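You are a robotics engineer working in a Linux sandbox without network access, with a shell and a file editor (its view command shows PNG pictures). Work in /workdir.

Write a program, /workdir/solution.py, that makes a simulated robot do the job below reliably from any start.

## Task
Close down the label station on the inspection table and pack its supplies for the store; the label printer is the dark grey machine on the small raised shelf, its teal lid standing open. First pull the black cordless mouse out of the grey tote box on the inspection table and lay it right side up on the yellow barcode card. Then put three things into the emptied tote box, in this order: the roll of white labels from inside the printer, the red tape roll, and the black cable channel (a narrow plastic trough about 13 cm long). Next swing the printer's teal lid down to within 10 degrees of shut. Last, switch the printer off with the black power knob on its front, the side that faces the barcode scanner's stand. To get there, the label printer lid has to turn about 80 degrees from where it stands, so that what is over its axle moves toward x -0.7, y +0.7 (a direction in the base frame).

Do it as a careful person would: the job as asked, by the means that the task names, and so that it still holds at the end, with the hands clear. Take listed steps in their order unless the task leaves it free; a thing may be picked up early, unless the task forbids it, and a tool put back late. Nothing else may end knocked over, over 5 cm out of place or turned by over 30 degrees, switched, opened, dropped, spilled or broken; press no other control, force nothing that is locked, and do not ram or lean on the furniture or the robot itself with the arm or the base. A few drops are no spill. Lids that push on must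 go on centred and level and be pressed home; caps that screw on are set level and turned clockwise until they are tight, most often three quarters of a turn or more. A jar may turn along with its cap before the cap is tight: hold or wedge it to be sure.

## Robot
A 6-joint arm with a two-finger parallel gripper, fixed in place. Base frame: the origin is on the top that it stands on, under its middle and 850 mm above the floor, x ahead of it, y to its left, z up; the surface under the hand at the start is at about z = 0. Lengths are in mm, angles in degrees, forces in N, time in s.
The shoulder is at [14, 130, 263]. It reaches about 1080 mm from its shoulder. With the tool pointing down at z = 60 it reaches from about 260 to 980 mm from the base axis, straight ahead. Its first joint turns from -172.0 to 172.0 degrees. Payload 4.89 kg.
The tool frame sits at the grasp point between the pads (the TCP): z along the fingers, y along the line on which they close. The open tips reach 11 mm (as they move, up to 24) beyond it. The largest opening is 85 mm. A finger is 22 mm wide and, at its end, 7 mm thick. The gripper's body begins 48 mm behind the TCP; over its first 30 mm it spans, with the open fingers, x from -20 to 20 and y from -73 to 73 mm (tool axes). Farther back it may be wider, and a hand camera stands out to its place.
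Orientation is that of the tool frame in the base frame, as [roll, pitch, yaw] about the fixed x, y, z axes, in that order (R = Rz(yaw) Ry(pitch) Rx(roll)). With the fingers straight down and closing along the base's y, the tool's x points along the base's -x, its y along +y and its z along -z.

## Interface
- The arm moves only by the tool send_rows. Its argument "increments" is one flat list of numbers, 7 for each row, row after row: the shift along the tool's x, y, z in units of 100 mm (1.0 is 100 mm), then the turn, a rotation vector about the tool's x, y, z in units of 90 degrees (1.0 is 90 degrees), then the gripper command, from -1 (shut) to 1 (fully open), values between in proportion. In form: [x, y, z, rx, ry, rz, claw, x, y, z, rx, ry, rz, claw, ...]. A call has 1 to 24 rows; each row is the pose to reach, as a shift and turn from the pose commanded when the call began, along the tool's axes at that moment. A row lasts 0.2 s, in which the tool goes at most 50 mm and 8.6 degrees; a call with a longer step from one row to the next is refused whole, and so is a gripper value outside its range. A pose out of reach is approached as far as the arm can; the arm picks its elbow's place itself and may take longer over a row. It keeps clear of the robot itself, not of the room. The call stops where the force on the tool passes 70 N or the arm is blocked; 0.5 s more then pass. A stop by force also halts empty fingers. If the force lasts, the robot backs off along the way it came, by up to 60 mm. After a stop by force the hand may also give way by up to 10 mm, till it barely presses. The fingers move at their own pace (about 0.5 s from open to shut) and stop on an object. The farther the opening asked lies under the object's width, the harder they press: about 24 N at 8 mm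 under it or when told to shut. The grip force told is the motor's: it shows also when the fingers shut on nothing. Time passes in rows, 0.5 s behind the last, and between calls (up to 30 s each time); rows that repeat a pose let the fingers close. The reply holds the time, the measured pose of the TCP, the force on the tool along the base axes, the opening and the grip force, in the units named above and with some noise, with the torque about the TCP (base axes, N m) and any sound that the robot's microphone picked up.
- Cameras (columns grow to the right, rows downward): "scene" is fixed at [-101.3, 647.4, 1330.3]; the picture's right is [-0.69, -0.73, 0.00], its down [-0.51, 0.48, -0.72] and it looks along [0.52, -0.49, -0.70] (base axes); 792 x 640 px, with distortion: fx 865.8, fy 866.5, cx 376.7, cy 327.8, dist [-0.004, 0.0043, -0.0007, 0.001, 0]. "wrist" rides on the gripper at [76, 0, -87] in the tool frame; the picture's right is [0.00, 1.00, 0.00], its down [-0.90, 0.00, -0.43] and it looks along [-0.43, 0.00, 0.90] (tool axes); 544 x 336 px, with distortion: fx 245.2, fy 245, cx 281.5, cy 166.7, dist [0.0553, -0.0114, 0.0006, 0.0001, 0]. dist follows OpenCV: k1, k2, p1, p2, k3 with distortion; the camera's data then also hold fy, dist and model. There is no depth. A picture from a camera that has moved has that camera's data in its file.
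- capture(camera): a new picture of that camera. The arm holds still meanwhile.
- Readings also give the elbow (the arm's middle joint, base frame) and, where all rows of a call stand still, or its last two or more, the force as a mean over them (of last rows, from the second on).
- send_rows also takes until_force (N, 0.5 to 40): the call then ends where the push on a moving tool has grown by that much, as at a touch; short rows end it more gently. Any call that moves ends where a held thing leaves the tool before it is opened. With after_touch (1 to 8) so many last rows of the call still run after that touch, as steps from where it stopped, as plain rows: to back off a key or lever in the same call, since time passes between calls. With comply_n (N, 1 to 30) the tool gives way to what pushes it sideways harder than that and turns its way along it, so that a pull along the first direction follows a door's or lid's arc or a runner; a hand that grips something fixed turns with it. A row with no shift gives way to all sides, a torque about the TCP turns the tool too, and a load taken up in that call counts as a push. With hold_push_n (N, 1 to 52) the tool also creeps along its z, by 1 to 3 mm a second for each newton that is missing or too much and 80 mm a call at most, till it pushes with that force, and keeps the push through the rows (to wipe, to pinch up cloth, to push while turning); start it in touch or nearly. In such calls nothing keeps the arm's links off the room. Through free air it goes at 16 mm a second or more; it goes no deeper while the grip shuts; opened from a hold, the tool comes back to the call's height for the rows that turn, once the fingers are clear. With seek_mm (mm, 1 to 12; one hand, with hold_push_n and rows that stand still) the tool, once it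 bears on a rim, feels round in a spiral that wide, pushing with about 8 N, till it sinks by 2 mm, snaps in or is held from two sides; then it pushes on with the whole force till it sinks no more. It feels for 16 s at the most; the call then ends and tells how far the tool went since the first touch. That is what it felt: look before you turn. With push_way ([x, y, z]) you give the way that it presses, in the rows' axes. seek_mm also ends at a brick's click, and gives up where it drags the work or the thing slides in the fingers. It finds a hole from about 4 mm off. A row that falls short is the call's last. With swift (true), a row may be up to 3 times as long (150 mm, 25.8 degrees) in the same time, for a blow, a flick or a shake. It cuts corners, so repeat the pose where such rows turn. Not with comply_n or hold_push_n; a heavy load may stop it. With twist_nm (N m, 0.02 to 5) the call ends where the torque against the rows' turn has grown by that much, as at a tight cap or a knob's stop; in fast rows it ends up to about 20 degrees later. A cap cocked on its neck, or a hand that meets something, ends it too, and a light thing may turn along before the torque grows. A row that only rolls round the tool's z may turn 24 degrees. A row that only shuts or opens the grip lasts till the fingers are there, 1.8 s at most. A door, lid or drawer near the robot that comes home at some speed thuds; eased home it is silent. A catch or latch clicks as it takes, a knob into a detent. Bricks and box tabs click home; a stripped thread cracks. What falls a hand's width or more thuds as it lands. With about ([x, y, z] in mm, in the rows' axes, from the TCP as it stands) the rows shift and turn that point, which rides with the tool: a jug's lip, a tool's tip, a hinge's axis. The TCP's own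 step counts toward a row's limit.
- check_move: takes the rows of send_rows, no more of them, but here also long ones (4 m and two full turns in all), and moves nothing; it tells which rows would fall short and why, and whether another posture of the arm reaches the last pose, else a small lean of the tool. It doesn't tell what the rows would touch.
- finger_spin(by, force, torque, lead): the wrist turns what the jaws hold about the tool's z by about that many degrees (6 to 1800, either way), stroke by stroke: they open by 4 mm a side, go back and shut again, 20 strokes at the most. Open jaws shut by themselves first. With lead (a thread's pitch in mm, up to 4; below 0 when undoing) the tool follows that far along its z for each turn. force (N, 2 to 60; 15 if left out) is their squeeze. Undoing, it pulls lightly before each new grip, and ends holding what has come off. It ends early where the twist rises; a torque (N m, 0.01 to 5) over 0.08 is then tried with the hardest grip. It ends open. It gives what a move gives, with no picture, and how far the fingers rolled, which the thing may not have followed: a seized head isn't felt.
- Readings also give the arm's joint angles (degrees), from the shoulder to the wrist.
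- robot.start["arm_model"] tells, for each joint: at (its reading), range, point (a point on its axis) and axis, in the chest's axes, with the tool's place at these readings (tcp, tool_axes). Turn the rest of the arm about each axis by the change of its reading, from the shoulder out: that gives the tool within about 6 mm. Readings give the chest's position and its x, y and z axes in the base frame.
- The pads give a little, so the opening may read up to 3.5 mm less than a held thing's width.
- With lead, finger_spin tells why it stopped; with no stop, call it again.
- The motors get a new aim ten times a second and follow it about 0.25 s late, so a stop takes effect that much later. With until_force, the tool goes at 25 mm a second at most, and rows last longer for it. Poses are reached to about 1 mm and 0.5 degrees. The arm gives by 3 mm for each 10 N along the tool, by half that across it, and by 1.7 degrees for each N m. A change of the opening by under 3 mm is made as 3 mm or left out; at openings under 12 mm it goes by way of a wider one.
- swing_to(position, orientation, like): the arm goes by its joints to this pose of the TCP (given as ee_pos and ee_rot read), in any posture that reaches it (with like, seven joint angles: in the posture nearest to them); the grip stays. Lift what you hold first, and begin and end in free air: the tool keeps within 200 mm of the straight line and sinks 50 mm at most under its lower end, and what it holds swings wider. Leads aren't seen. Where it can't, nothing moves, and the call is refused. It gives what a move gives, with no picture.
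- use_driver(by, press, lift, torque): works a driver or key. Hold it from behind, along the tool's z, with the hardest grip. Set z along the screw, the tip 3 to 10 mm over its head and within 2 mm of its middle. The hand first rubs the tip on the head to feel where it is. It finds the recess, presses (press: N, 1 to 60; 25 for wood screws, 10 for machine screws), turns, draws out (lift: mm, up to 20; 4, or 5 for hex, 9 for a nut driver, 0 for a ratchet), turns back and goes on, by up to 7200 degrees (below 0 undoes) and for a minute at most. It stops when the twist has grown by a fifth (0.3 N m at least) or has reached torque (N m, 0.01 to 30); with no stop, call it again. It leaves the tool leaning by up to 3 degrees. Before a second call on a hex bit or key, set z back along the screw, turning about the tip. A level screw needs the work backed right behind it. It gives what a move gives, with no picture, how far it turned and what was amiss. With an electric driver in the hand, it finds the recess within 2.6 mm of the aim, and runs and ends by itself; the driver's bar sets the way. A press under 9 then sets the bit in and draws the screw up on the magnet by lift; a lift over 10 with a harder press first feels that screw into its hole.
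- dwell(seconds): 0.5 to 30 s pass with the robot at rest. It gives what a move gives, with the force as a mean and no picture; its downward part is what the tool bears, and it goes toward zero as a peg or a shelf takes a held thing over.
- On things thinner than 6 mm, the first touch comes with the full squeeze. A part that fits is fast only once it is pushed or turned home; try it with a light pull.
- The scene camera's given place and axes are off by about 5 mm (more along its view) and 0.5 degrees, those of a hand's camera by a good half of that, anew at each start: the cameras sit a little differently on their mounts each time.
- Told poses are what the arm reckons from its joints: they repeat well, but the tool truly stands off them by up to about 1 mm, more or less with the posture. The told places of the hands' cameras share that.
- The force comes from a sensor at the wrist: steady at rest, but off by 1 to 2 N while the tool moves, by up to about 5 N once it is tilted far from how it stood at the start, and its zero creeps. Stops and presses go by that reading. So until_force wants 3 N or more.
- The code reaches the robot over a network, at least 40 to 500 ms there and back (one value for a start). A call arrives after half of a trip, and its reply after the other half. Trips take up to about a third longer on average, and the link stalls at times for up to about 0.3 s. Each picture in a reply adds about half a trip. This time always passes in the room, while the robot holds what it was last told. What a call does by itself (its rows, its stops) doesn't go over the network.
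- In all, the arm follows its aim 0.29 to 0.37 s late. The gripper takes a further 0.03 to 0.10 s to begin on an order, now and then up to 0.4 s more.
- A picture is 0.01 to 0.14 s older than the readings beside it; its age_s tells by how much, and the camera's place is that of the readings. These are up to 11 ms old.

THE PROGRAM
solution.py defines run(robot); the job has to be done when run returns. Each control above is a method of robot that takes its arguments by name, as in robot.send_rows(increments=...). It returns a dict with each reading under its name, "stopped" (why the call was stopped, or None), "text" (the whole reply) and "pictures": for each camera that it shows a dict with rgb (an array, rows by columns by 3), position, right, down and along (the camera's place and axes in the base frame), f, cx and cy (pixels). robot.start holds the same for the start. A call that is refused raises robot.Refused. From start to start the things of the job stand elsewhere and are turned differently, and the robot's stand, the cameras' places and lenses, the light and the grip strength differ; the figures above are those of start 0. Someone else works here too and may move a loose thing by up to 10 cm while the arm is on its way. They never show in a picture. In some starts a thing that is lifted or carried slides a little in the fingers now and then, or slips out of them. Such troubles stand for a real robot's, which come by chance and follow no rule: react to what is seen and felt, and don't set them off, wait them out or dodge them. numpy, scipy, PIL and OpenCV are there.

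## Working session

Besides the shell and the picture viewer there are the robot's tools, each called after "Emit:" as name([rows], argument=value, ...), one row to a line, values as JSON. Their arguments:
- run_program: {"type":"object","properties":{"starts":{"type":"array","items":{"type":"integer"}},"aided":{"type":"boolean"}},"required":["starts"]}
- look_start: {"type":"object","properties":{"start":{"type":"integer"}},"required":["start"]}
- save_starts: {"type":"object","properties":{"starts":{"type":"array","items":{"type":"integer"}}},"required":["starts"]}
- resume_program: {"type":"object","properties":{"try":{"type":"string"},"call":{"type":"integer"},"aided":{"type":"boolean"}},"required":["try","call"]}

Start 0 reads:
t: 0.0
ee_pos: [311.5, 230.6, 706.6]
ee_rot: [179.9, 0.0, 180.0]
contact_force: [0.0, 0.0, 0.0]
moment: [0.0, 0.0, 0.0]
finger_gap: 85.2
grasp_force: 0.1
joint angles: [19.4, -10.0, 0.0, 57.0, 47.1, 90.0, 19.4]
elbow: [-12.1, -18.0, 682.1]
chest position: [0.0, 0.0, 262.9]
chest axes: [[1.0, 0.0, 0.0], [0.0, 1.0, 0.0], [0.0, 0.0, 1.0]]
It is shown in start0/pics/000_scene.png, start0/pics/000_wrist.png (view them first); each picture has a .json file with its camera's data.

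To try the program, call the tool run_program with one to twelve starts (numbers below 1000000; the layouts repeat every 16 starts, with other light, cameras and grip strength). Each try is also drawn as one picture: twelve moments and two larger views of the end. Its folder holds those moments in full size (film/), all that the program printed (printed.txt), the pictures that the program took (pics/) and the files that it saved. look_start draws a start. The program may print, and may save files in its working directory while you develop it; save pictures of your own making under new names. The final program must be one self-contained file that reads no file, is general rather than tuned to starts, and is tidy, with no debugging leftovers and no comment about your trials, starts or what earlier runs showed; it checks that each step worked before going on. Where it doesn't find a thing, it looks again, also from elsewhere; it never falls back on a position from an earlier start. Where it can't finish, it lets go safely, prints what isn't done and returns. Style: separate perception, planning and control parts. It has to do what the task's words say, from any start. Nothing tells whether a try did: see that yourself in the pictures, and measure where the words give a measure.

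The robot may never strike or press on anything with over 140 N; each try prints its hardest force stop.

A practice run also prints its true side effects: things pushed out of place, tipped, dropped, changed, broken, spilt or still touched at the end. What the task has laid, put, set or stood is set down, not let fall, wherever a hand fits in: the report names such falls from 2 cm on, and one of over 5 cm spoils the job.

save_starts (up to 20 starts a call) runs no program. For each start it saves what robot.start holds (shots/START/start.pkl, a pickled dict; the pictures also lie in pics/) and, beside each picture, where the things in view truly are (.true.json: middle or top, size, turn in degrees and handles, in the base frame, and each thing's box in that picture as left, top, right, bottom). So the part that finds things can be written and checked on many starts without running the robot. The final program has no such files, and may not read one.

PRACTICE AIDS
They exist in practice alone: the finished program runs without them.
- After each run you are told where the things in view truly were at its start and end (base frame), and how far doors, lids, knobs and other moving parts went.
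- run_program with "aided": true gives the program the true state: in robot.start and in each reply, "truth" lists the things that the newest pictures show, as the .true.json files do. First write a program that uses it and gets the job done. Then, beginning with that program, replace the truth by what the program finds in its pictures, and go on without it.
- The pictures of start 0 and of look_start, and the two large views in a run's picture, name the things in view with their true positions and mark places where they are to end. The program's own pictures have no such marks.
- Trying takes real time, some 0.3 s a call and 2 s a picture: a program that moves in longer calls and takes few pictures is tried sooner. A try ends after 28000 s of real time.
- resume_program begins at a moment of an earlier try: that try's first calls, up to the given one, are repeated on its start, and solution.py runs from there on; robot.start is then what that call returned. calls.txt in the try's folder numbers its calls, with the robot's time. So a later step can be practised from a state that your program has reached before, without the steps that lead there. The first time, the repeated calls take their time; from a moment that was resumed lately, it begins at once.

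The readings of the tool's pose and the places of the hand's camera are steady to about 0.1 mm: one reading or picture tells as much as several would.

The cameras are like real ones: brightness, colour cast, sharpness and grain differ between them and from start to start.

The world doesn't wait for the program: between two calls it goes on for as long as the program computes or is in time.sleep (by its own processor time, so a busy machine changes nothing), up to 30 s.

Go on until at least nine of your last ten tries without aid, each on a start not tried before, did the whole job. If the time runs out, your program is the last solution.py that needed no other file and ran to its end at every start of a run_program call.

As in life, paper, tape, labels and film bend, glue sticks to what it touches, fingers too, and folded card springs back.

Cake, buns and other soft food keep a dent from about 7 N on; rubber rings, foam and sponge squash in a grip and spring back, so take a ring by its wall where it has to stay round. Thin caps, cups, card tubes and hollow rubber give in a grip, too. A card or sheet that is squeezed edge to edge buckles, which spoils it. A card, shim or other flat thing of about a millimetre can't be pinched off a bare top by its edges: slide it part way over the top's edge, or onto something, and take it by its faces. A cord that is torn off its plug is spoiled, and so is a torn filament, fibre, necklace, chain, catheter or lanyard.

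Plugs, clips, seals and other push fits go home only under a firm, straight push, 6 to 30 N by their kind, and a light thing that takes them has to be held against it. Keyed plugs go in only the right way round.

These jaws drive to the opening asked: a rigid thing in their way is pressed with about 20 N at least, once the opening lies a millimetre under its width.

```bash
cd /workdir; ls -laR . | head -50; cat start0/pics/*.json; nproc; free -g; python3 -c "import sys, numpy, scipy, cv2, PIL; print(sys.version, numpy.__version__, scipy.__version__, cv2.__version__, PIL.__version__)"; pip list 2>/dev/null
```

```text
.:
total 16
drwxr-xr-x  4 agent agent 4096 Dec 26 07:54 .
drwxr-xr-x 22 root  root  4096 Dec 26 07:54 ..
drwxr-xr-x  2 agent agent 4096 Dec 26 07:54 pics
drwxr-xr-x  3 agent agent 4096 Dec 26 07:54 start0

./pics:
total 8
drwxr-xr-x 2 agent agent 4096 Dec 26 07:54 .
drwxr-xr-x 4 agent agent 4096 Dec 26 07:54 ..

./start0:
total 12
drwxr-xr-x 3 agent agent 4096 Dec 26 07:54 .
drwxr-xr-x 4 agent agent 4096 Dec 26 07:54 ..
drwxr-xr-x 2 agent agent 4096 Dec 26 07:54 pics

./start0/pics:
total 956
drwxr-xr-x 2 agent agent   4096 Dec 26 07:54 .
drwxr-xr-x 3 agent agent   4096 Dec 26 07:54 ..
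-rw-r--r-- 1 agent agent    275 Jan  1  1970 000_scene.json
-rw-r--r-- 1 agent agent 657940 Jan  1  1970 000_scene.png
-rw-r--r-- 1 agent agent    269 Jan  1  1970 000_wrist.json
-rw-r--r-- 1 agent agent 299862 Jan  1  1970 000_wrist.png
{"position": [-101.3, 647.4, 1330.3], "right": [-0.6855, -0.7281, 0.0], "down": [-0.5087, 0.4789, -0.7155], "along": [0.5209, -0.4905, -0.6986], "f": 865.8, "cx": 376.7, "cy": 327.8, "fy": 866.5, "dist": [-0.004, 0.0043, -0.0007, 0.001, 0], "model": "radial", "age_s": 0.105}{"position": [235.2, 230.1, 793.3], "right": [0.0001, 1.0, 0.0022], "down": [0.9024, -0.0011, 0.4308], "along": [0.4308, 0.0019, -0.9024], "f": 245.2, "cx": 281.5, "cy": 166.7, "fy": 245.0, "dist": [0.0553, -0.0114, 0.0006, 0.0001, 0], "model": "radial", "age_s": 0.02}2
               total        used        free      shared  buff/cache   available
Mem:               3           0           3           0           0           3
Swap:              0           0           0
3.13.15 (main, Aug  5 2026, 12:25:43) [GCC 15.3.0] 2.3.5 1.16.1 4.12.0 12.3.0
```

View /workdir/start0/pics/000_scene.png

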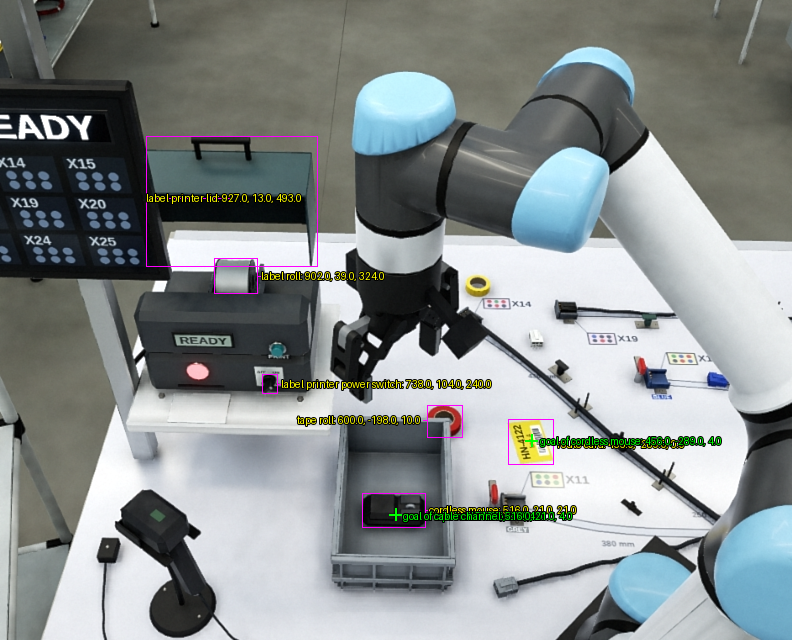

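View /workdir/start0/pics/000_wrist.png

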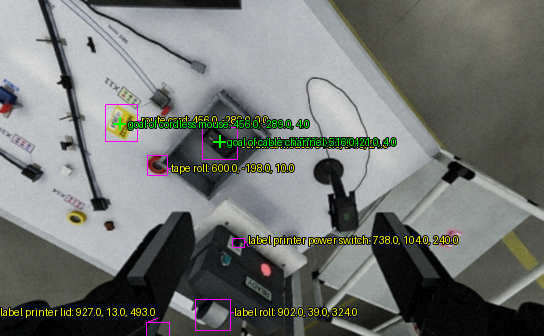

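Emit:
save_starts(starts=[0,1,2,3,4,5,6,7,8,9,10,11,12,13,14,15])

```text
shots/0: start.pkl, pics/000_scene.true.json, pics/000_wrist.true.json
shots/1: start.pkl, pics/000_scene.true.json, pics/000_wrist.true.json
shots/2: start.pkl, pics/000_scene.true.json, pics/000_wrist.true.json
shots/3: start.pkl, pics/000_scene.true.json, pics/000_wrist.true.json
shots/4: start.pkl, pics/000_scene.true.json, pics/000_wrist.true.json
shots/5: start.pkl, pics/000_scene.true.json, pics/000_wrist.true.json
shots/6: start.pkl, pics/000_scene.true.json, pics/000_wrist.true.json
shots/7: start.pkl, pics/000_scene.true.json, pics/000_wrist.true.json
shots/8: start.pkl, pics/000_scene.true.json, pics/000_wrist.true.json
shots/9: start.pkl, pics/000_scene.true.json, pics/000_wrist.true.json
shots/10: start.pkl, pics/000_scene.true.json, pics/000_wrist.true.json
shots/11: start.pkl, pics/000_scene.true.json, pics/000_wrist.true.json
shots/12: start.pkl, pics/000_scene.true.json, pics/000_wrist.true.json
shots/13: start.pkl, pics/000_scene.true.json, pics/000_wrist.true.json
shots/14: start.pkl, pics/000_scene.true.json, pics/000_wrist.true.json
shots/15: start.pkl, pics/000_scene.true.json, pics/000_wrist.true.json
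```

```bash
cd /workdir; ls -R shots/0; cat shots/0/pics/*.true.json; python3 -c "
import pickle
d=pickle.load(open('shots/0/start.pkl','rb'))
for k,v in d.items():
    if k=='pictures':
        for c,p in v.items(): print(c,{a:(b if a!='rgb' else b.shape) for a,b in p.items()})
    else: print(k,':',v)
"
```

```text
shots/0:
pics
start.pkl

shots/0/pics:
000_scene.json
000_scene.png
000_scene.true.json
000_wrist.json
000_wrist.png
000_wrist.true.json
{"time_s": 0.0, "things": [{"name": "cordless mouse", "centre": [516.0, 21.0, 21.0], "size": [60.0, 110.0, 34.0], "yaw": 135.0, "tilt": 0, "foot_top_z": [4.0, 38.0], "box": [362, 493, 425, 527]}, {"name": "route card", "centre": [456.0, -289.0, 0.0], "size": [100.0, 65.0, 1.0], "yaw": -36.0, "tilt": 0, "foot_top_z": [0.0, 1.0], "box": [508, 419, 553, 464]}, {"name": "label roll", "centre": [902.0, 39.0, 324.0], "size": [60.0, 77.0, 77.0], "yaw": -135.0, "tilt": 0, "foot_top_z": [285.0, 362.0], "box": [214, 258, 257, 293]}, {"name": "order 4107 tote box", "top": [516.0, 21.0, 4.0], "size": [272.0, 172.0], "yaw": 135.0}, {"name": "tape roll", "centre": [600.0, -198.0, 10.0], "size": [68.0, 68.0, 19.0], "yaw": 146.0, "tilt": 0, "foot_top_z": [0.0, 19.0], "box": [427, 405, 462, 437]}, {"name": "label printer lid", "centre": [927.0, 13.0, 493.0], "handles": [[929.0, 11.0, 584.0]], "moves": "turns", "axis": [0.71, 0.71, 0.0], "pivot": [957.0, -16.0, 395.0], "now": 85.0, "shut_open": [0.0, 85.0], "box": [146, 136, 317, 266]}, {"name": "label printer power switch", "centre": [738.0, 104.0, 240.0], "handles": [[733.0, 109.0, 240.0]], "moves": "turns", "axis": [0.71, -0.71, 0.0], "pivot": [746.0, 95.0, 240.0], "now": 90.0, "shut_open": [0.0, 90.0], "box": [262, 374, 277, 393]}]}{"time_s": 0.0, "things": [{"name": "cordless mouse",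 "centre": [516.0, 21.0, 21.0], "size": [60.0, 110.0, 34.0], "yaw": 135.0, "tilt": 0, "foot_top_z": [4.0, 38.0], "box": [202, 127, 237, 159]}, {"name": "route card", "centre": [456.0, -289.0, 0.0], "size": [100.0, 65.0, 1.0], "yaw": -36.0, "tilt": 0, "foot_top_z": [0.0, 1.0], "box": [105, 104, 137, 141]}, {"name": "label roll", "centre": [902.0, 39.0, 324.0], "size": [60.0, 77.0, 77.0], "yaw": -135.0, "tilt": 0, "foot_top_z": [285.0, 362.0], "box": [195, 299, 230, 330]}, {"name": "order 4107 tote box", "top": [516.0, 21.0, 4.0], "size": [272.0, 172.0], "yaw": 135.0}, {"name": "tape roll", "centre": [600.0, -198.0, 10.0], "size": [68.0, 68.0, 19.0], "yaw": 146.0, "tilt": 0, "foot_top_z": [0.0, 19.0], "box": [147, 155, 167, 175]}, {"name": "label printer lid", "centre": [927.0, 13.0, 493.0], "handles": [[929.0, 11.0, 584.0]], "moves": "turns", "axis": [0.71, 0.71, 0.0], "pivot": [957.0, -16.0, 395.0], "now": 85.0, "shut_open": [0.0, 85.0], "box": [146, 322, 169, 339]}, {"name": "label printer power switch", "centre": [738.0, 104.0, 240.0], "handles": [[733.0, 109.0, 240.0]], "moves": "turns", "axis": [0.71, -0.71, 0.0], "pivot": [746.0, 95.0, 240.0], "now": 90.0, "shut_open": [0.0, 90.0], "box": [232, 238, 244, 247]}]}stopped : None
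text : t: 0.0
ee_pos: [311.5, 230.6, 706.6]
ee_rot: [179.9, 0.0, 180.0]
contact_force: [0.0, 0.0, 0.0]
moment: [0.0, 0.0, 0.0]
finger_gap: 85.2
grasp_force: 0.1
joint angles: [19.4, -10.0, 0.0, 57.0, 47.1, 90.0, 19.4]
elbow: [-12.1, -18.0, 682.1]
chest position: [0.0, 0.0, 262.9]
chest axes: [[1.0, 0.0, 0.0], [0.0, 1.0, 0.0], [0.0, 0.0, 1.0]]
t : 0.0
ee_pos : [311.5, 230.6, 706.6]
ee_rot : [179.9, 0.0, 180.0]
contact_force : [0.0, 0.0, 0.0]
moment : [0.0, 0.0, 0.0]
finger_gap : 85.2
grasp_force : 0.1
joint angles : [19.4, -10.0, 0.0, 57.0, 47.1, 90.0, 19.4]
elbow : [-12.1, -18.0, 682.1]
chest position : [0.0, 0.0, 262.9]
chest axes : [[1.0, 0.0, 0.0], [0.0, 1.0, 0.0], [0.0, 0.0, 1.0]]
scene {'position': array([-101.3,  647.4, 1330.3]), 'right': array([-0.6855, -0.7281,  0.    ]), 'down': array([-0.5087,  0.4789, -0.7155]), 'along': array([ 0.5209, -0.4905, -0.6986]), 'f': 865.8, 'cx': 376.7, 'cy': 327.8, 'fy': 866.5, 'dist': array([-0.004 ,  0.0043, -0.0007,  0.001 ,  0.    ]), 'model': 'radial', 'age_s': 0.105, 'rgb': (640, 792, 3)}
wrist {'position': array([235.2, 230.1, 793.3]), 'right': array([1.0e-04, 1.0e+00, 2.2e-03]), 'down': array([ 0.9024, -0.0011,  0.4308]), 'along': array([ 0.4308,  0.0019, -0.9024]), 'f': 245.2, 'cx': 281.5, 'cy': 166.7, 'fy': 245.0, 'dist': array([ 0.0553, -0.0114,  0.0006,  0.0001,  0.    ]), 'model': 'radial', 'age_s': 0.02, 'rgb': (336, 544, 3)}
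arm_model : {'at': [19.37, -9.96, 0.0, 57.04, 47.13, 89.96, 19.37], 'range': [[-170.0, 170.0], [-95.0, 112.0], [0.0, 0.0], [2.0, 164.0], [-66.0, 273.0], [-170.0, 170.0], [-175.0, 175.0]], 'point': [[60.0, 0.0, 0.0], [14.2, 130.2, 0.0], [14.2, 130.2, 0.0], [-11.7, -17.8, 418.6], [259.1, 77.4, 685.6], [217.0, 197.2, 685.6], [311.4, 230.5, 585.7]], 'axis': [[0.0, 0.0, 1.0], [-0.3316, 0.9434, 0.0], [0.0, 0.0, 0.0], [-0.3316, 0.9434, 0.0], [0.3316, -0.9434, 0.0], [-0.9434, -0.3316, -0.0009], [0.0006, 0.001, -1.0]], 'slides': [False, False, False, False, False, False, False], 'tcp': [311.5, 230.6, 443.6], 'tool_axes': [[-1.0, 0.0001, -0.0006], [0.0001, 1.0, 0.001], [0.0006, 0.001, -1.0]]}
```

```bash
cd /workdir; mkdir -p tools view; cat > tools/mont.py <<'E'
import sys
from PIL import Image, ImageDraw
def mont(files,out,cols,scale=1.0):
    ims=[Image.open(f).convert('RGB') for f in files]
    w=max(i.width for i in ims);h=max(i.height for i in ims)
    w=int(w*scale);h=int(h*scale)
    rows=(len(ims)+cols-1)//cols
    M=Image.new('RGB',(w*cols,h*rows))
    for k,(i,f) in enumerate(zip(ims,files)):
        i=i.resize((int(i.width*scale),int(i.height*scale)),Image.LANCZOS)
        ImageDraw.Draw(i).text((3,3),f[-40:],fill=(255,0,255))
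        M.paste(i,((k%cols)*w,(k//cols)*h))
    M.save(out)
if __name__=='__main__':
    mont(sys.argv[4:],sys.argv[1],int(sys.argv[2]),float(sys.argv[3]))
E
for g in 0 1 2 3; do python3 tools/mont.py view/sc$g.png 2 1 $(for i in 0 1 2 3; do echo shots/$((g*4+i))/pics/000_scene.png; done); done
python3 - <<'E'
import json,pickle
for s in range(16):
    d=pickle.load(open(f'shots/{s}/start.pkl','rb'))
    print('==',s,d['ee_pos'],d['ee_rot'],d['joint angles'],d['chest position'],d['pictures']['scene']['position'],d['pictures']['scene']['along'],d['pictures']['scene']['f'],d['pictures']['scene']['rgb'].shape,d['pictures']['wrist']['f'],d['pictures']['wrist']['rgb'].shape)
    T={}
    for c in('scene','wrist'):
        for t in json.load(open(f'shots/{s}/pics/000_{c}.true.json'))['things']:
            t.pop('box');T.setdefault(t['name'],[t,[]])[1].append(c[0])
    for n in sorted(T):
        t=T[n][0]
        print('  ',n,''.join(T[n][1]),*[(k,t[k]) if k in('yaw','tilt','now') else t[k] for k in t if k not in('name','moves','foot_top_z','shut_open')])
E
```

```text
== 0 [311.5, 230.6, 706.6] [179.9, 0.0, 180.0] [19.4, -10.0, 0.0, 57.0, 47.1, 90.0, 19.4] [0.0, 0.0, 262.9] [-101.3  647.4 1330.3] [ 0.5209 -0.4905 -0.6986] 865.8 (640, 792, 3) 245.2 (336, 544, 3)Traceback (most recent call last):
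  File "<stdin>", line 8, in <module>
KeyError: 'box'
```

View /workdir/view/sc0.png

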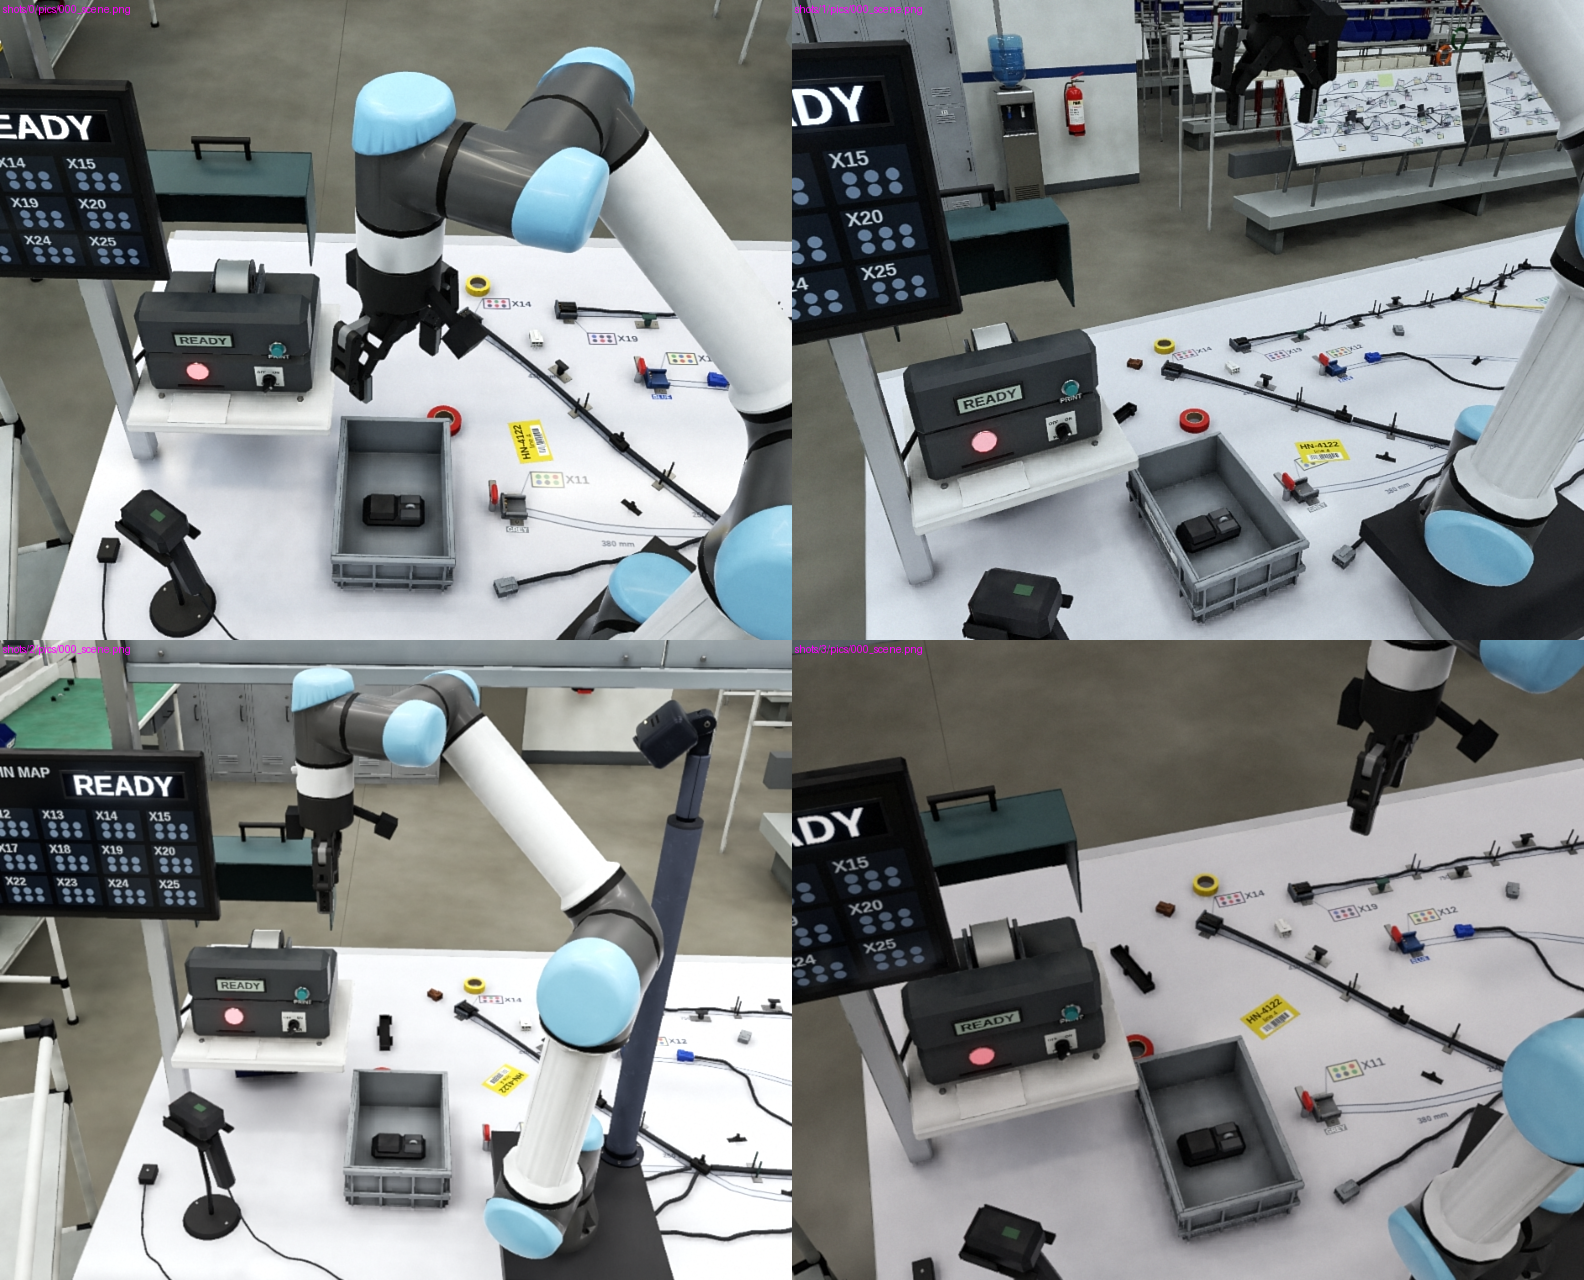

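```bash
cd /workdir; python3 - <<'E'
import json,pickle
for s in range(16):
    d=pickle.load(open(f'shots/{s}/start.pkl','rb'))
    print('==',s,d['ee_pos'],d['ee_rot'],d['joint angles'],d['chest position'],d['pictures']['scene']['position'],d['pictures']['scene']['along'],d['pictures']['scene']['f'],d['pictures']['scene']['rgb'].shape,d['pictures']['wrist']['f'],d['pictures']['wrist']['rgb'].shape)
    T={}
    for c in('scene','wrist'):
        for t in json.load(open(f'shots/{s}/pics/000_{c}.true.json'))['things']:
            t.pop('box',0);T.setdefault(t['name'],[t,[]])[1].append(c[0])
    for n in sorted(T):
        t=T[n][0]
        print('  ',n[-14:],''.join(T[n][1]),*[(k[0],t[k]) if k in('yaw','tilt','now') else [int(x) if abs(x)>1 else x for x in (t[k] if k!='handles' else t[k][0])] for k in t if k not in('name','moves','foot_top_z','shut_open') and (s<3 or k not in('size',))])
E
```

```text
== 0 [311.5, 230.6, 706.6] [179.9, 0.0, 180.0] [19.4, -10.0, 0.0, 57.0, 47.1, 90.0, 19.4] [0.0, 0.0, 262.9] [-101.3  647.4 1330.3] [ 0.5209 -0.4905 -0.6986] 865.8 (640, 792, 3) 245.2 (336, 544, 3)
   cordless mouse sw [516, 21, 21] [60, 110, 34] ('y', 135.0) ('t', 0)
   el printer lid sw [927, 13, 493] [929, 11, 584] [0.71, 0.71, 0.0] [957, -16, 395] ('n', 85.0)
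   r power switch sw [738, 104, 240] [733, 109, 240] [0.71, -0.71, 0.0] [746, 95, 240] ('n', 90.0)
   label roll sw [902, 39, 324] [60, 77, 77] ('y', -135.0) ('t', 0)
    4107 tote box sw [516, 21, 4] [272, 172] ('y', 135.0)
   route card sw [456, -289, 0.0] [100, 65, 1.0] ('y', -36.0) ('t', 0)
   tape roll sw [600, -198, 10] [68, 68, 19] ('y', 146.0) ('t', 0)
== 1 [251.0, 296.3, 726.6] [-180.0, 0.0, 179.9] [34.9, -6.1, 0.0, 49.9, 43.8, 90.0, 34.9] [-0.2, 0.2, 263.1] [-343.8  689.   850.6] [ 0.797  -0.3508 -0.4917] 597.5 (640, 792, 3) 245.2 (336, 544, 3)
   cable channel sw [674, 374, 12] [130, 39, 24] ('y', 119.0) ('t', 0)
   cordless mouse sw [300, 330, 21] [60, 110, 34] ('y', 180.0) ('t', 0)
   el printer lid sw [597, 615, 493] [600, 615, 584] [0.0, 1.0, 0.0] [638, 615, 395] ('n', 85.0)
   r power switch sw [398, 545, 240] [391, 545, 240] [1.0, 0.0, 0.0] [410, 545, 240] ('n', 90.0)
   label roll sw [560, 615, 324] [60, 77, 77] ('y', -90.0) ('t', 0)
    4107 tote box sw [300, 330, 4] [272, 172] ('y', 180.0)
   route card sw [404, 6, 0.0] [100, 65, 1.0] ('y', -108.0) ('t', 0)
   tape roll sw [596, 212, 10] [68, 68, 19] ('y', -55.0) ('t', 0)
== 2 [432.8, -36.8, 706.2] [-180.0, 0.0, -180.0] [-26.6, -5.6, 0.0, 53.6, 48.0, 90.0, -26.6] [-0.0, -0.0, 263.1] [ 313.6 1066.  1268.8] [ 0.0389 -0.8401 -0.5411] 879.7 (640, 792, 3) 245.2 (336, 544, 3)
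   cable channel sw [373, -653, 12] [130, 39, 24] ('y', 93.0) ('t', 0)
   cordless mouse sw [330, -250, 21] [60, 110, 34] ('y', 90.0) ('t', 0)
   el printer lid sw [615, -546, 493] [615, -549, 584] [1.0, 0.0, 0.0] [615, -588, 395] ('n', 85.0)
   r power switch sw [545, -348, 240] [545, -341, 240] [0.0, -1.0, 0.0] [545, -360, 240] ('n', 90.0)
   label roll sw [615, -510, 324] [60, 77, 77] ('y', -180.0) ('t', 0)
    4107 tote box sw [330, -250, 4] [272, 172] ('y', 90.0)
   route card sw [94, -495, 0.0] [100, 65, 1.0] ('y', 52.0) ('t', 0)
   tape roll sw [372, -472, 10] [68, 68, 19] ('y', -94.0) ('t', 0)
== 3 [385.5, -44.5, 747.5] [-179.9, 0.1, -180.0] [-31.8, -6.5, 0.0, 45.6, 39.3, 90.0, -31.9] [0.0, -0.0, 263.1] [ 215.4  722.8 1333.8] [ 0.323  -0.5817 -0.7465] 879.7 (640, 792, 3) 245.2 (336, 544, 3)
   cable channel sw [838, -260, 12] ('y', 153.0) ('t', 0)
   cordless mouse sw [516, 21, 21] ('y', 135.0) ('t', 0)
   el printer lid sw [927, 13, 493] [929, 11, 584] [0.71, 0.71, 0.0] [957, -16, 395] ('n', 85.0)
   r power switch sw [738, 104, 240] [733, 109, 240] [0.71, -0.71, 0.0] [746, 95, 240] ('n', 90.0)
   label roll sw [902, 39, 324] ('y', -135.0) ('t', 0)
    4107 tote box sw [516, 21, 4] ('y', 135.0)
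   route card sw [549, -290, 0.0] ('y', -112.0) ('t', 0)
   tape roll sw [728, -86, 10] ('y', -43.0) ('t', 0)
== 4 [386.1, -30.5, 752.1] [-179.9, 0.0, 180.0] [-29.5, -5.9, 0.0, 44.0, 38.2, 90.0, -29.4] [-0.0, -0.1, 262.9] [118.6 585.  860.3] [ 0.4595 -0.725  -0.5131] 570.1 (640, 792, 3) 245.2 (336, 544, 3)
   cable channel sw [760, -325, 12] ('y', -35.0) ('t', 0)
   cordless mouse sw [445, -49, 21] ('y', 135.0) ('t', 0)
   el printer lid sw [856, -57, 493] [859, -60, 584] [0.71, 0.71, 0.0] [886, -87, 395] ('n', 85.0)
   r power switch sw [667, 33, 240] [662, 38, 240] [0.71, -0.71, 0.0] [675, 25, 240] ('n', 90.0)
   label roll sw [831, -32, 324] ('y', -135.0) ('t', 0)
    4107 tote box sw [445, -49, 4] ('y', 135.0)
   route card sw [520, -351, 0.0] ('y', 24.0) ('t', 0)
   tape roll sw [395, -274, 10] ('y', -101.0) ('t', 0)
== 5 [332.3, 200.6, 739.2] [180.0, 0.0, -180.0] [13.0, -6.3, 0.0, 47.3, 41.0, 90.0, 13.0] [-0.2, 0.0, 262.9] [  46.8  581.3 1412.2] [ 0.3733 -0.4768 -0.7958] 879.7 (640, 792, 3) 245.2 (336, 544, 3)
   cable channel sw [899, -379, 12] ('y', -61.0) ('t', 0)
   cordless mouse sw [445, 21, 21] ('y', 135.0) ('t', 0)
   el printer lid sw [856, 13, 493] [859, 11, 584] [0.71, 0.71, 0.0] [886, -16, 395] ('n', 85.0)
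   r power switch sw [667, 104, 240] [662, 109, 240] [0.71, -0.71, 0.0] [675, 95, 240] ('n', 90.0)
   label roll sw [831, 39, 324] ('y', -135.0) ('t', 0)
    4107 tote box sw [445, 21, 4] ('y', 135.0)
   route card sw [264, -301, 0.0] ('y', -35.0) ('t', 0)
   tape roll sw [816, -191, 10] ('y', 170.0) ('t', 0)
== 6 [323.3, -214.2, 705.9] [179.9, 0.0, -179.9] [-62.4, -10.2, 0.0, 57.3, 47.0, 90.0, -62.5] [-0.2, 0.1, 263.1] [ 247.5  345.6 1181.4] [ 0.3651 -0.4382 -0.8214] 708.4 (640, 792, 3) 245.2 (336, 544, 3)
   cable channel sw [902, -353, 12] ('y', 152.0) ('t', 0)
   cordless mouse sw [445, -50, 21] ('y', 135.0) ('t', 0)
   el printer lid sw [856, -57, 493] [859, -60, 584] [0.71, 0.71, 0.0] [886, -87, 395] ('n', 85.0)
   r power switch sw [667, 33, 240] [662, 38, 240] [0.71, -0.71, 0.0] [675, 25, 240] ('n', 90.0)
   label roll sw [831, -32, 324] ('y', -135.0) ('t', 0)
    4107 tote box sw [445, -50, 4] ('y', 135.0)
   route card sw [358, -287, 0.0] ('y', -136.0) ('t', 0)
   tape roll sw [676, -171, 10] ('y', -159.0) ('t', 0)
== 7 [211.8, 325.4, 706.0] [180.0, 0.0, -180.0] [43.1, -7.6, 0.0, 55.3, 47.6, 90.0, 43.1] [-0.1, 0.1, 262.9] [-671.6  604.1 1045.6] [ 0.8362 -0.1442 -0.5291] 791.2 (640, 792, 3) 245.2 (336, 544, 3)
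   cable channel sw [837, 467, 12] ('y', -87.0) ('t', 0)
   cordless mouse sw [300, 380, 21] ('y', 180.0) ('t', 0)
   el printer lid sw [597, 665, 493] [600, 665, 584] [0.0, 1.0, 0.0] [638, 665, 395] ('n', 85.0)
   r power switch sw [398, 595, 240] [391, 595, 240] [1.0, 0.0, 0.0] [410, 595, 240] ('n', 90.0)
   label roll sw [560, 665, 324] ('y', -90.0) ('t', 0)
    4107 tote box sw [300, 380, 4] ('y', 180.0)
   route card sw [513, 123, 0.0] ('y', 30.0) ('t', 0)
   tape roll sw [654, 314, 10] ('y', -76.0) ('t', 0)
== 8 [373.9, -102.9, 706.1] [179.9, 0.0, 179.9] [-42.2, -11.3, 0.0, 58.1, 46.7, 89.9, -42.1] [-0.1, -0.2, 263.0] [ 112.4  758.6 1327.1] [ 0.3399 -0.597  -0.7267] 879.7 (640, 792, 3) 245.2 (336, 544, 3)
   cable channel sw [826, -170, 12] ('y', 179.0) ('t', 0)
   cordless mouse sw [445, 21, 21] ('y', 135.0) ('t', 0)
   el printer lid sw [856, 13, 493] [859, 11, 584] [0.71, 0.71, 0.0] [886, -16, 395] ('n', 85.0)
   r power switch sw [667, 104, 240] [662, 109, 240] [0.71, -0.71, 0.0] [675, 95, 240] ('n', 90.0)
   label roll sw [831, 39, 324] ('y', -135.0) ('t', 0)
    4107 tote box sw [445, 21, 4] ('y', 135.0)
   route card sw [347, -211, 0.0] ('y', -17.0) ('t', 1)
   tape roll sw [728, -265, 10] ('y', 101.0) ('t', 0)
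== 9 [322.8, -215.3, 706.0] [179.9, 0.0, -179.9] [-62.6, -10.2, 0.0, 57.3, 47.0, 90.0, -62.6] [0.0, 0.1, 263.0] [ 454.9  703.9 1054.7] [-0.0645 -0.8461 -0.5291] 787.5 (640, 792, 3) 245.2 (336, 544, 3)
   cable channel sw [286, -659, 12] ('y', -176.0) ('t', 0)
   cordless mouse sw [330, -300, 21] ('y', 90.0) ('t', 0)
   el printer lid sw [615, -596, 493] [615, -599, 584] [1.0, 0.0, 0.0] [615, -638, 395] ('n', 85.0)
   r power switch sw [545, -398, 240] [545, -391, 240] [0.0, -1.0, 0.0] [545, -410, 240] ('n', 90.0)
   label roll sw [615, -560, 324] ('y', -180.0) ('t', 0)
    4107 tote box sw [330, -300, 4] ('y', 90.0)
   route card sw [101, -447, 0.0] ('y', 34.0) ('t', 0)
   tape roll sw [222, -578, 10] ('y', 26.0) ('t', 0)
== 10 [324.8, -212.3, 744.4] [-179.9, 0.1, 179.9] [-62.0, -5.5, 0.0, 45.6, 40.1, 90.0, -61.9] [-0.2, -0.1, 263.2] [330.1 626.2 978.7] [ 0.3242 -0.7241 -0.6088] 688.3 (640, 792, 3) 245.2 (336, 544, 3)
   cable channel sw [745, -258, 12] ('y', -139.0) ('t', 0)
   cordless mouse sw [516, 21, 21] ('y', 135.0) ('t', 0)
   el printer lid sw [927, 13, 493] [929, 11, 584] [0.71, 0.71, 0.0] [957, -16, 395] ('n', 85.0)
   r power switch sw [738, 104, 240] [733, 109, 240] [0.71, -0.71, 0.0] [746, 95, 240] ('n', 90.0)
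   label roll sw [902, 39, 324] ('y', -135.0) ('t', 0)
    4107 tote box sw [516, 21, 4] ('y', 135.0)
   route card sw [481, -279, 0.0] ('y', -3.0) ('t', 0)
   tape roll sw [869, -243, 10] ('y', -38.0) ('t', 0)
== 11 [69.8, 381.6, 748.1] [-180.0, 0.0, 180.0] [68.0, 1.0, 0.0, 38.5, 39.6, 90.0, 68.0] [0.2, 0.0, 263.0] [-330.6  430.   969.5] [ 0.7828 -0.0148 -0.6221] 569.5 (640, 792, 3) 245.2 (336, 544, 3)
   cable channel sw [757, 398, 12] ('y', -106.0) ('t', 0)
   cordless mouse sw [300, 380, 21] ('y', -180.0) ('t', 0)
   el printer lid sw [596, 665, 493] [599, 665, 584] [0.0, 1.0, 0.0] [638, 665, 395] ('n', 85.0)
   r power switch sw [398, 595, 240] [391, 595, 240] [1.0, 0.0, 0.0] [410, 595, 240] ('n', 90.0)
   label roll sw [560, 665, 324] ('y', -90.0) ('t', 0)
    4107 tote box sw [300, 380, 4] ('y', -180.0)
   route card sw [342, 111, 0.0] ('y', -9.0) ('t', 1)
   tape roll sw [402, 193, 10] ('y', 4.0) ('t', 0)
== 12 [386.9, 15.6, 706.1] [-179.9, -0.1, 179.8] [-21.3, -11.7, 0.0, 58.3, 46.6, 90.1, -21.1] [0.0, 0.0, 262.9] [166.7 573.2 947.1] [ 0.4077 -0.6989 -0.5876] 607.9 (640, 792, 3) 245.2 (336, 544, 3)
   cable channel sw [825, -295, 12] ('y', -150.0) ('t', 0)
   cordless mouse sw [445, -50, 21] ('y', 135.0) ('t', 0)
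   el printer lid sw [856, -57, 493] [859, -60, 584] [0.71, 0.71, 0.0] [886, -87, 395] ('n', 85.0)
   r power switch sw [667, 33, 240] [662, 38, 240] [0.71, -0.71, 0.0] [675, 25, 240] ('n', 90.0)
   label roll sw [831, -32, 324] ('y', -135.0) ('t', 0)
    4107 tote box sw [445, -50, 4] ('y', 135.0)
   route card sw [347, -401, 0.0] ('y', 138.0) ('t', 0)
   tape roll sw [648, -236, 10] ('y', -50.0) ('t', 0)
== 13 [353.5, 161.0, 728.8] [-180.0, 0.1, -180.0] [5.1, -8.3, 0.0, 51.2, 43.1, 90.0, 5.2] [0.0, -0.0, 263.0] [ 100.7  484.5 1005.6] [ 0.4946 -0.6116 -0.6174] 666.5 (640, 792, 3) 245.2 (336, 544, 3)
   cable channel sw [856, -250, 12] ('y', -169.0) ('t', 0)
   cordless mouse sw [445, -50, 21] ('y', 135.0) ('t', 0)
   el printer lid sw [856, -57, 493] [859, -60, 584] [0.71, 0.71, 0.0] [886, -87, 395] ('n', 85.0)
   r power switch sw [667, 33, 240] [662, 38, 240] [0.71, -0.71, 0.0] [675, 25, 240] ('n', 90.0)
   label roll sw [831, -32, 324] ('y', -135.0) ('t', 0)
    4107 tote box sw [445, -50, 4] ('y', 135.0)
   route card sw [565, -407, 0.0] ('y', 105.0) ('t', 0)
   tape roll sw [680, -162, 10] ('y', -59.0) ('t', 0)
== 14 [481.4, 128.3, 533.3] [180.0, 0.1, 179.9] [-0.8, -8.4, 0.0, 84.9, 76.6, 90.0, -0.7] [0.2, 0.1, 263.0] [  68.6  796.9 1244.1] [ 0.3752 -0.6332 -0.677 ] 879.7 (640, 792, 3) 245.2 (336, 544, 3)
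   arcode scanner sw [546, 394, 194] ('y', -170.0) ('t', 0)
   cable channel sw [848, -257, 12] ('y', 164.0) ('t', 0)
   cordless mouse sw [445, 21, 21] ('y', 135.0) ('t', 0)
   el printer lid sw [856, 13, 493] [859, 11, 584] [0.71, 0.71, 0.0] [886, -16, 395] ('n', 85.0)
   r power switch sw [667, 104, 240] [662, 109, 240] [0.71, -0.71, 0.0] [675, 95, 240] ('n', 90.0)
   r print button sw [656, 86, 315] [652, 91, 315] [0.71, -0.71, 0.0] ('n', -0.0)
   label roll sw [831, 39, 324] ('y', -135.0) ('t', 0)
    4107 tote box sw [445, 21, 4] ('y', 135.0)
   route card sw [614, -307, 0.0] ('y', -130.0) ('t', 0)
   tape roll sw [724, -133, 10] ('y', 49.0) ('t', 0)
== 15 [326.3, 210.3, 747.1] [180.0, 0.1, -179.9] [15.0, -5.1, 0.0, 44.5, 39.5, 90.0, 15.0] [0.0, 0.3, 263.1] [252.  660.1 899.1] [ 0.3046 -0.7911 -0.5305] 626.4 (640, 792, 3) 245.2 (336, 544, 3)
   cable channel sw [844, -368, 12] ('y', -14.0) ('t', 0)
   cordless mouse sw [445, -50, 21] ('y', 135.0) ('t', 0)
   el printer lid sw [856, -57, 493] [859, -60, 584] [0.71, 0.71, 0.0] [886, -87, 395] ('n', 85.0)
   r power switch sw [667, 33, 240] [662, 38, 240] [0.71, -0.71, 0.0] [675, 25, 240] ('n', 90.0)
   label roll sw [831, -32, 324] ('y', -135.0) ('t', 0)
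    4107 tote box sw [445, -50, 4] ('y', 135.0)
   route card sw [402, -359, 0.0] ('y', 107.0) ('t', 0)
   tape roll sw [622, -246, 10] ('y', -45.0) ('t', 0)
```

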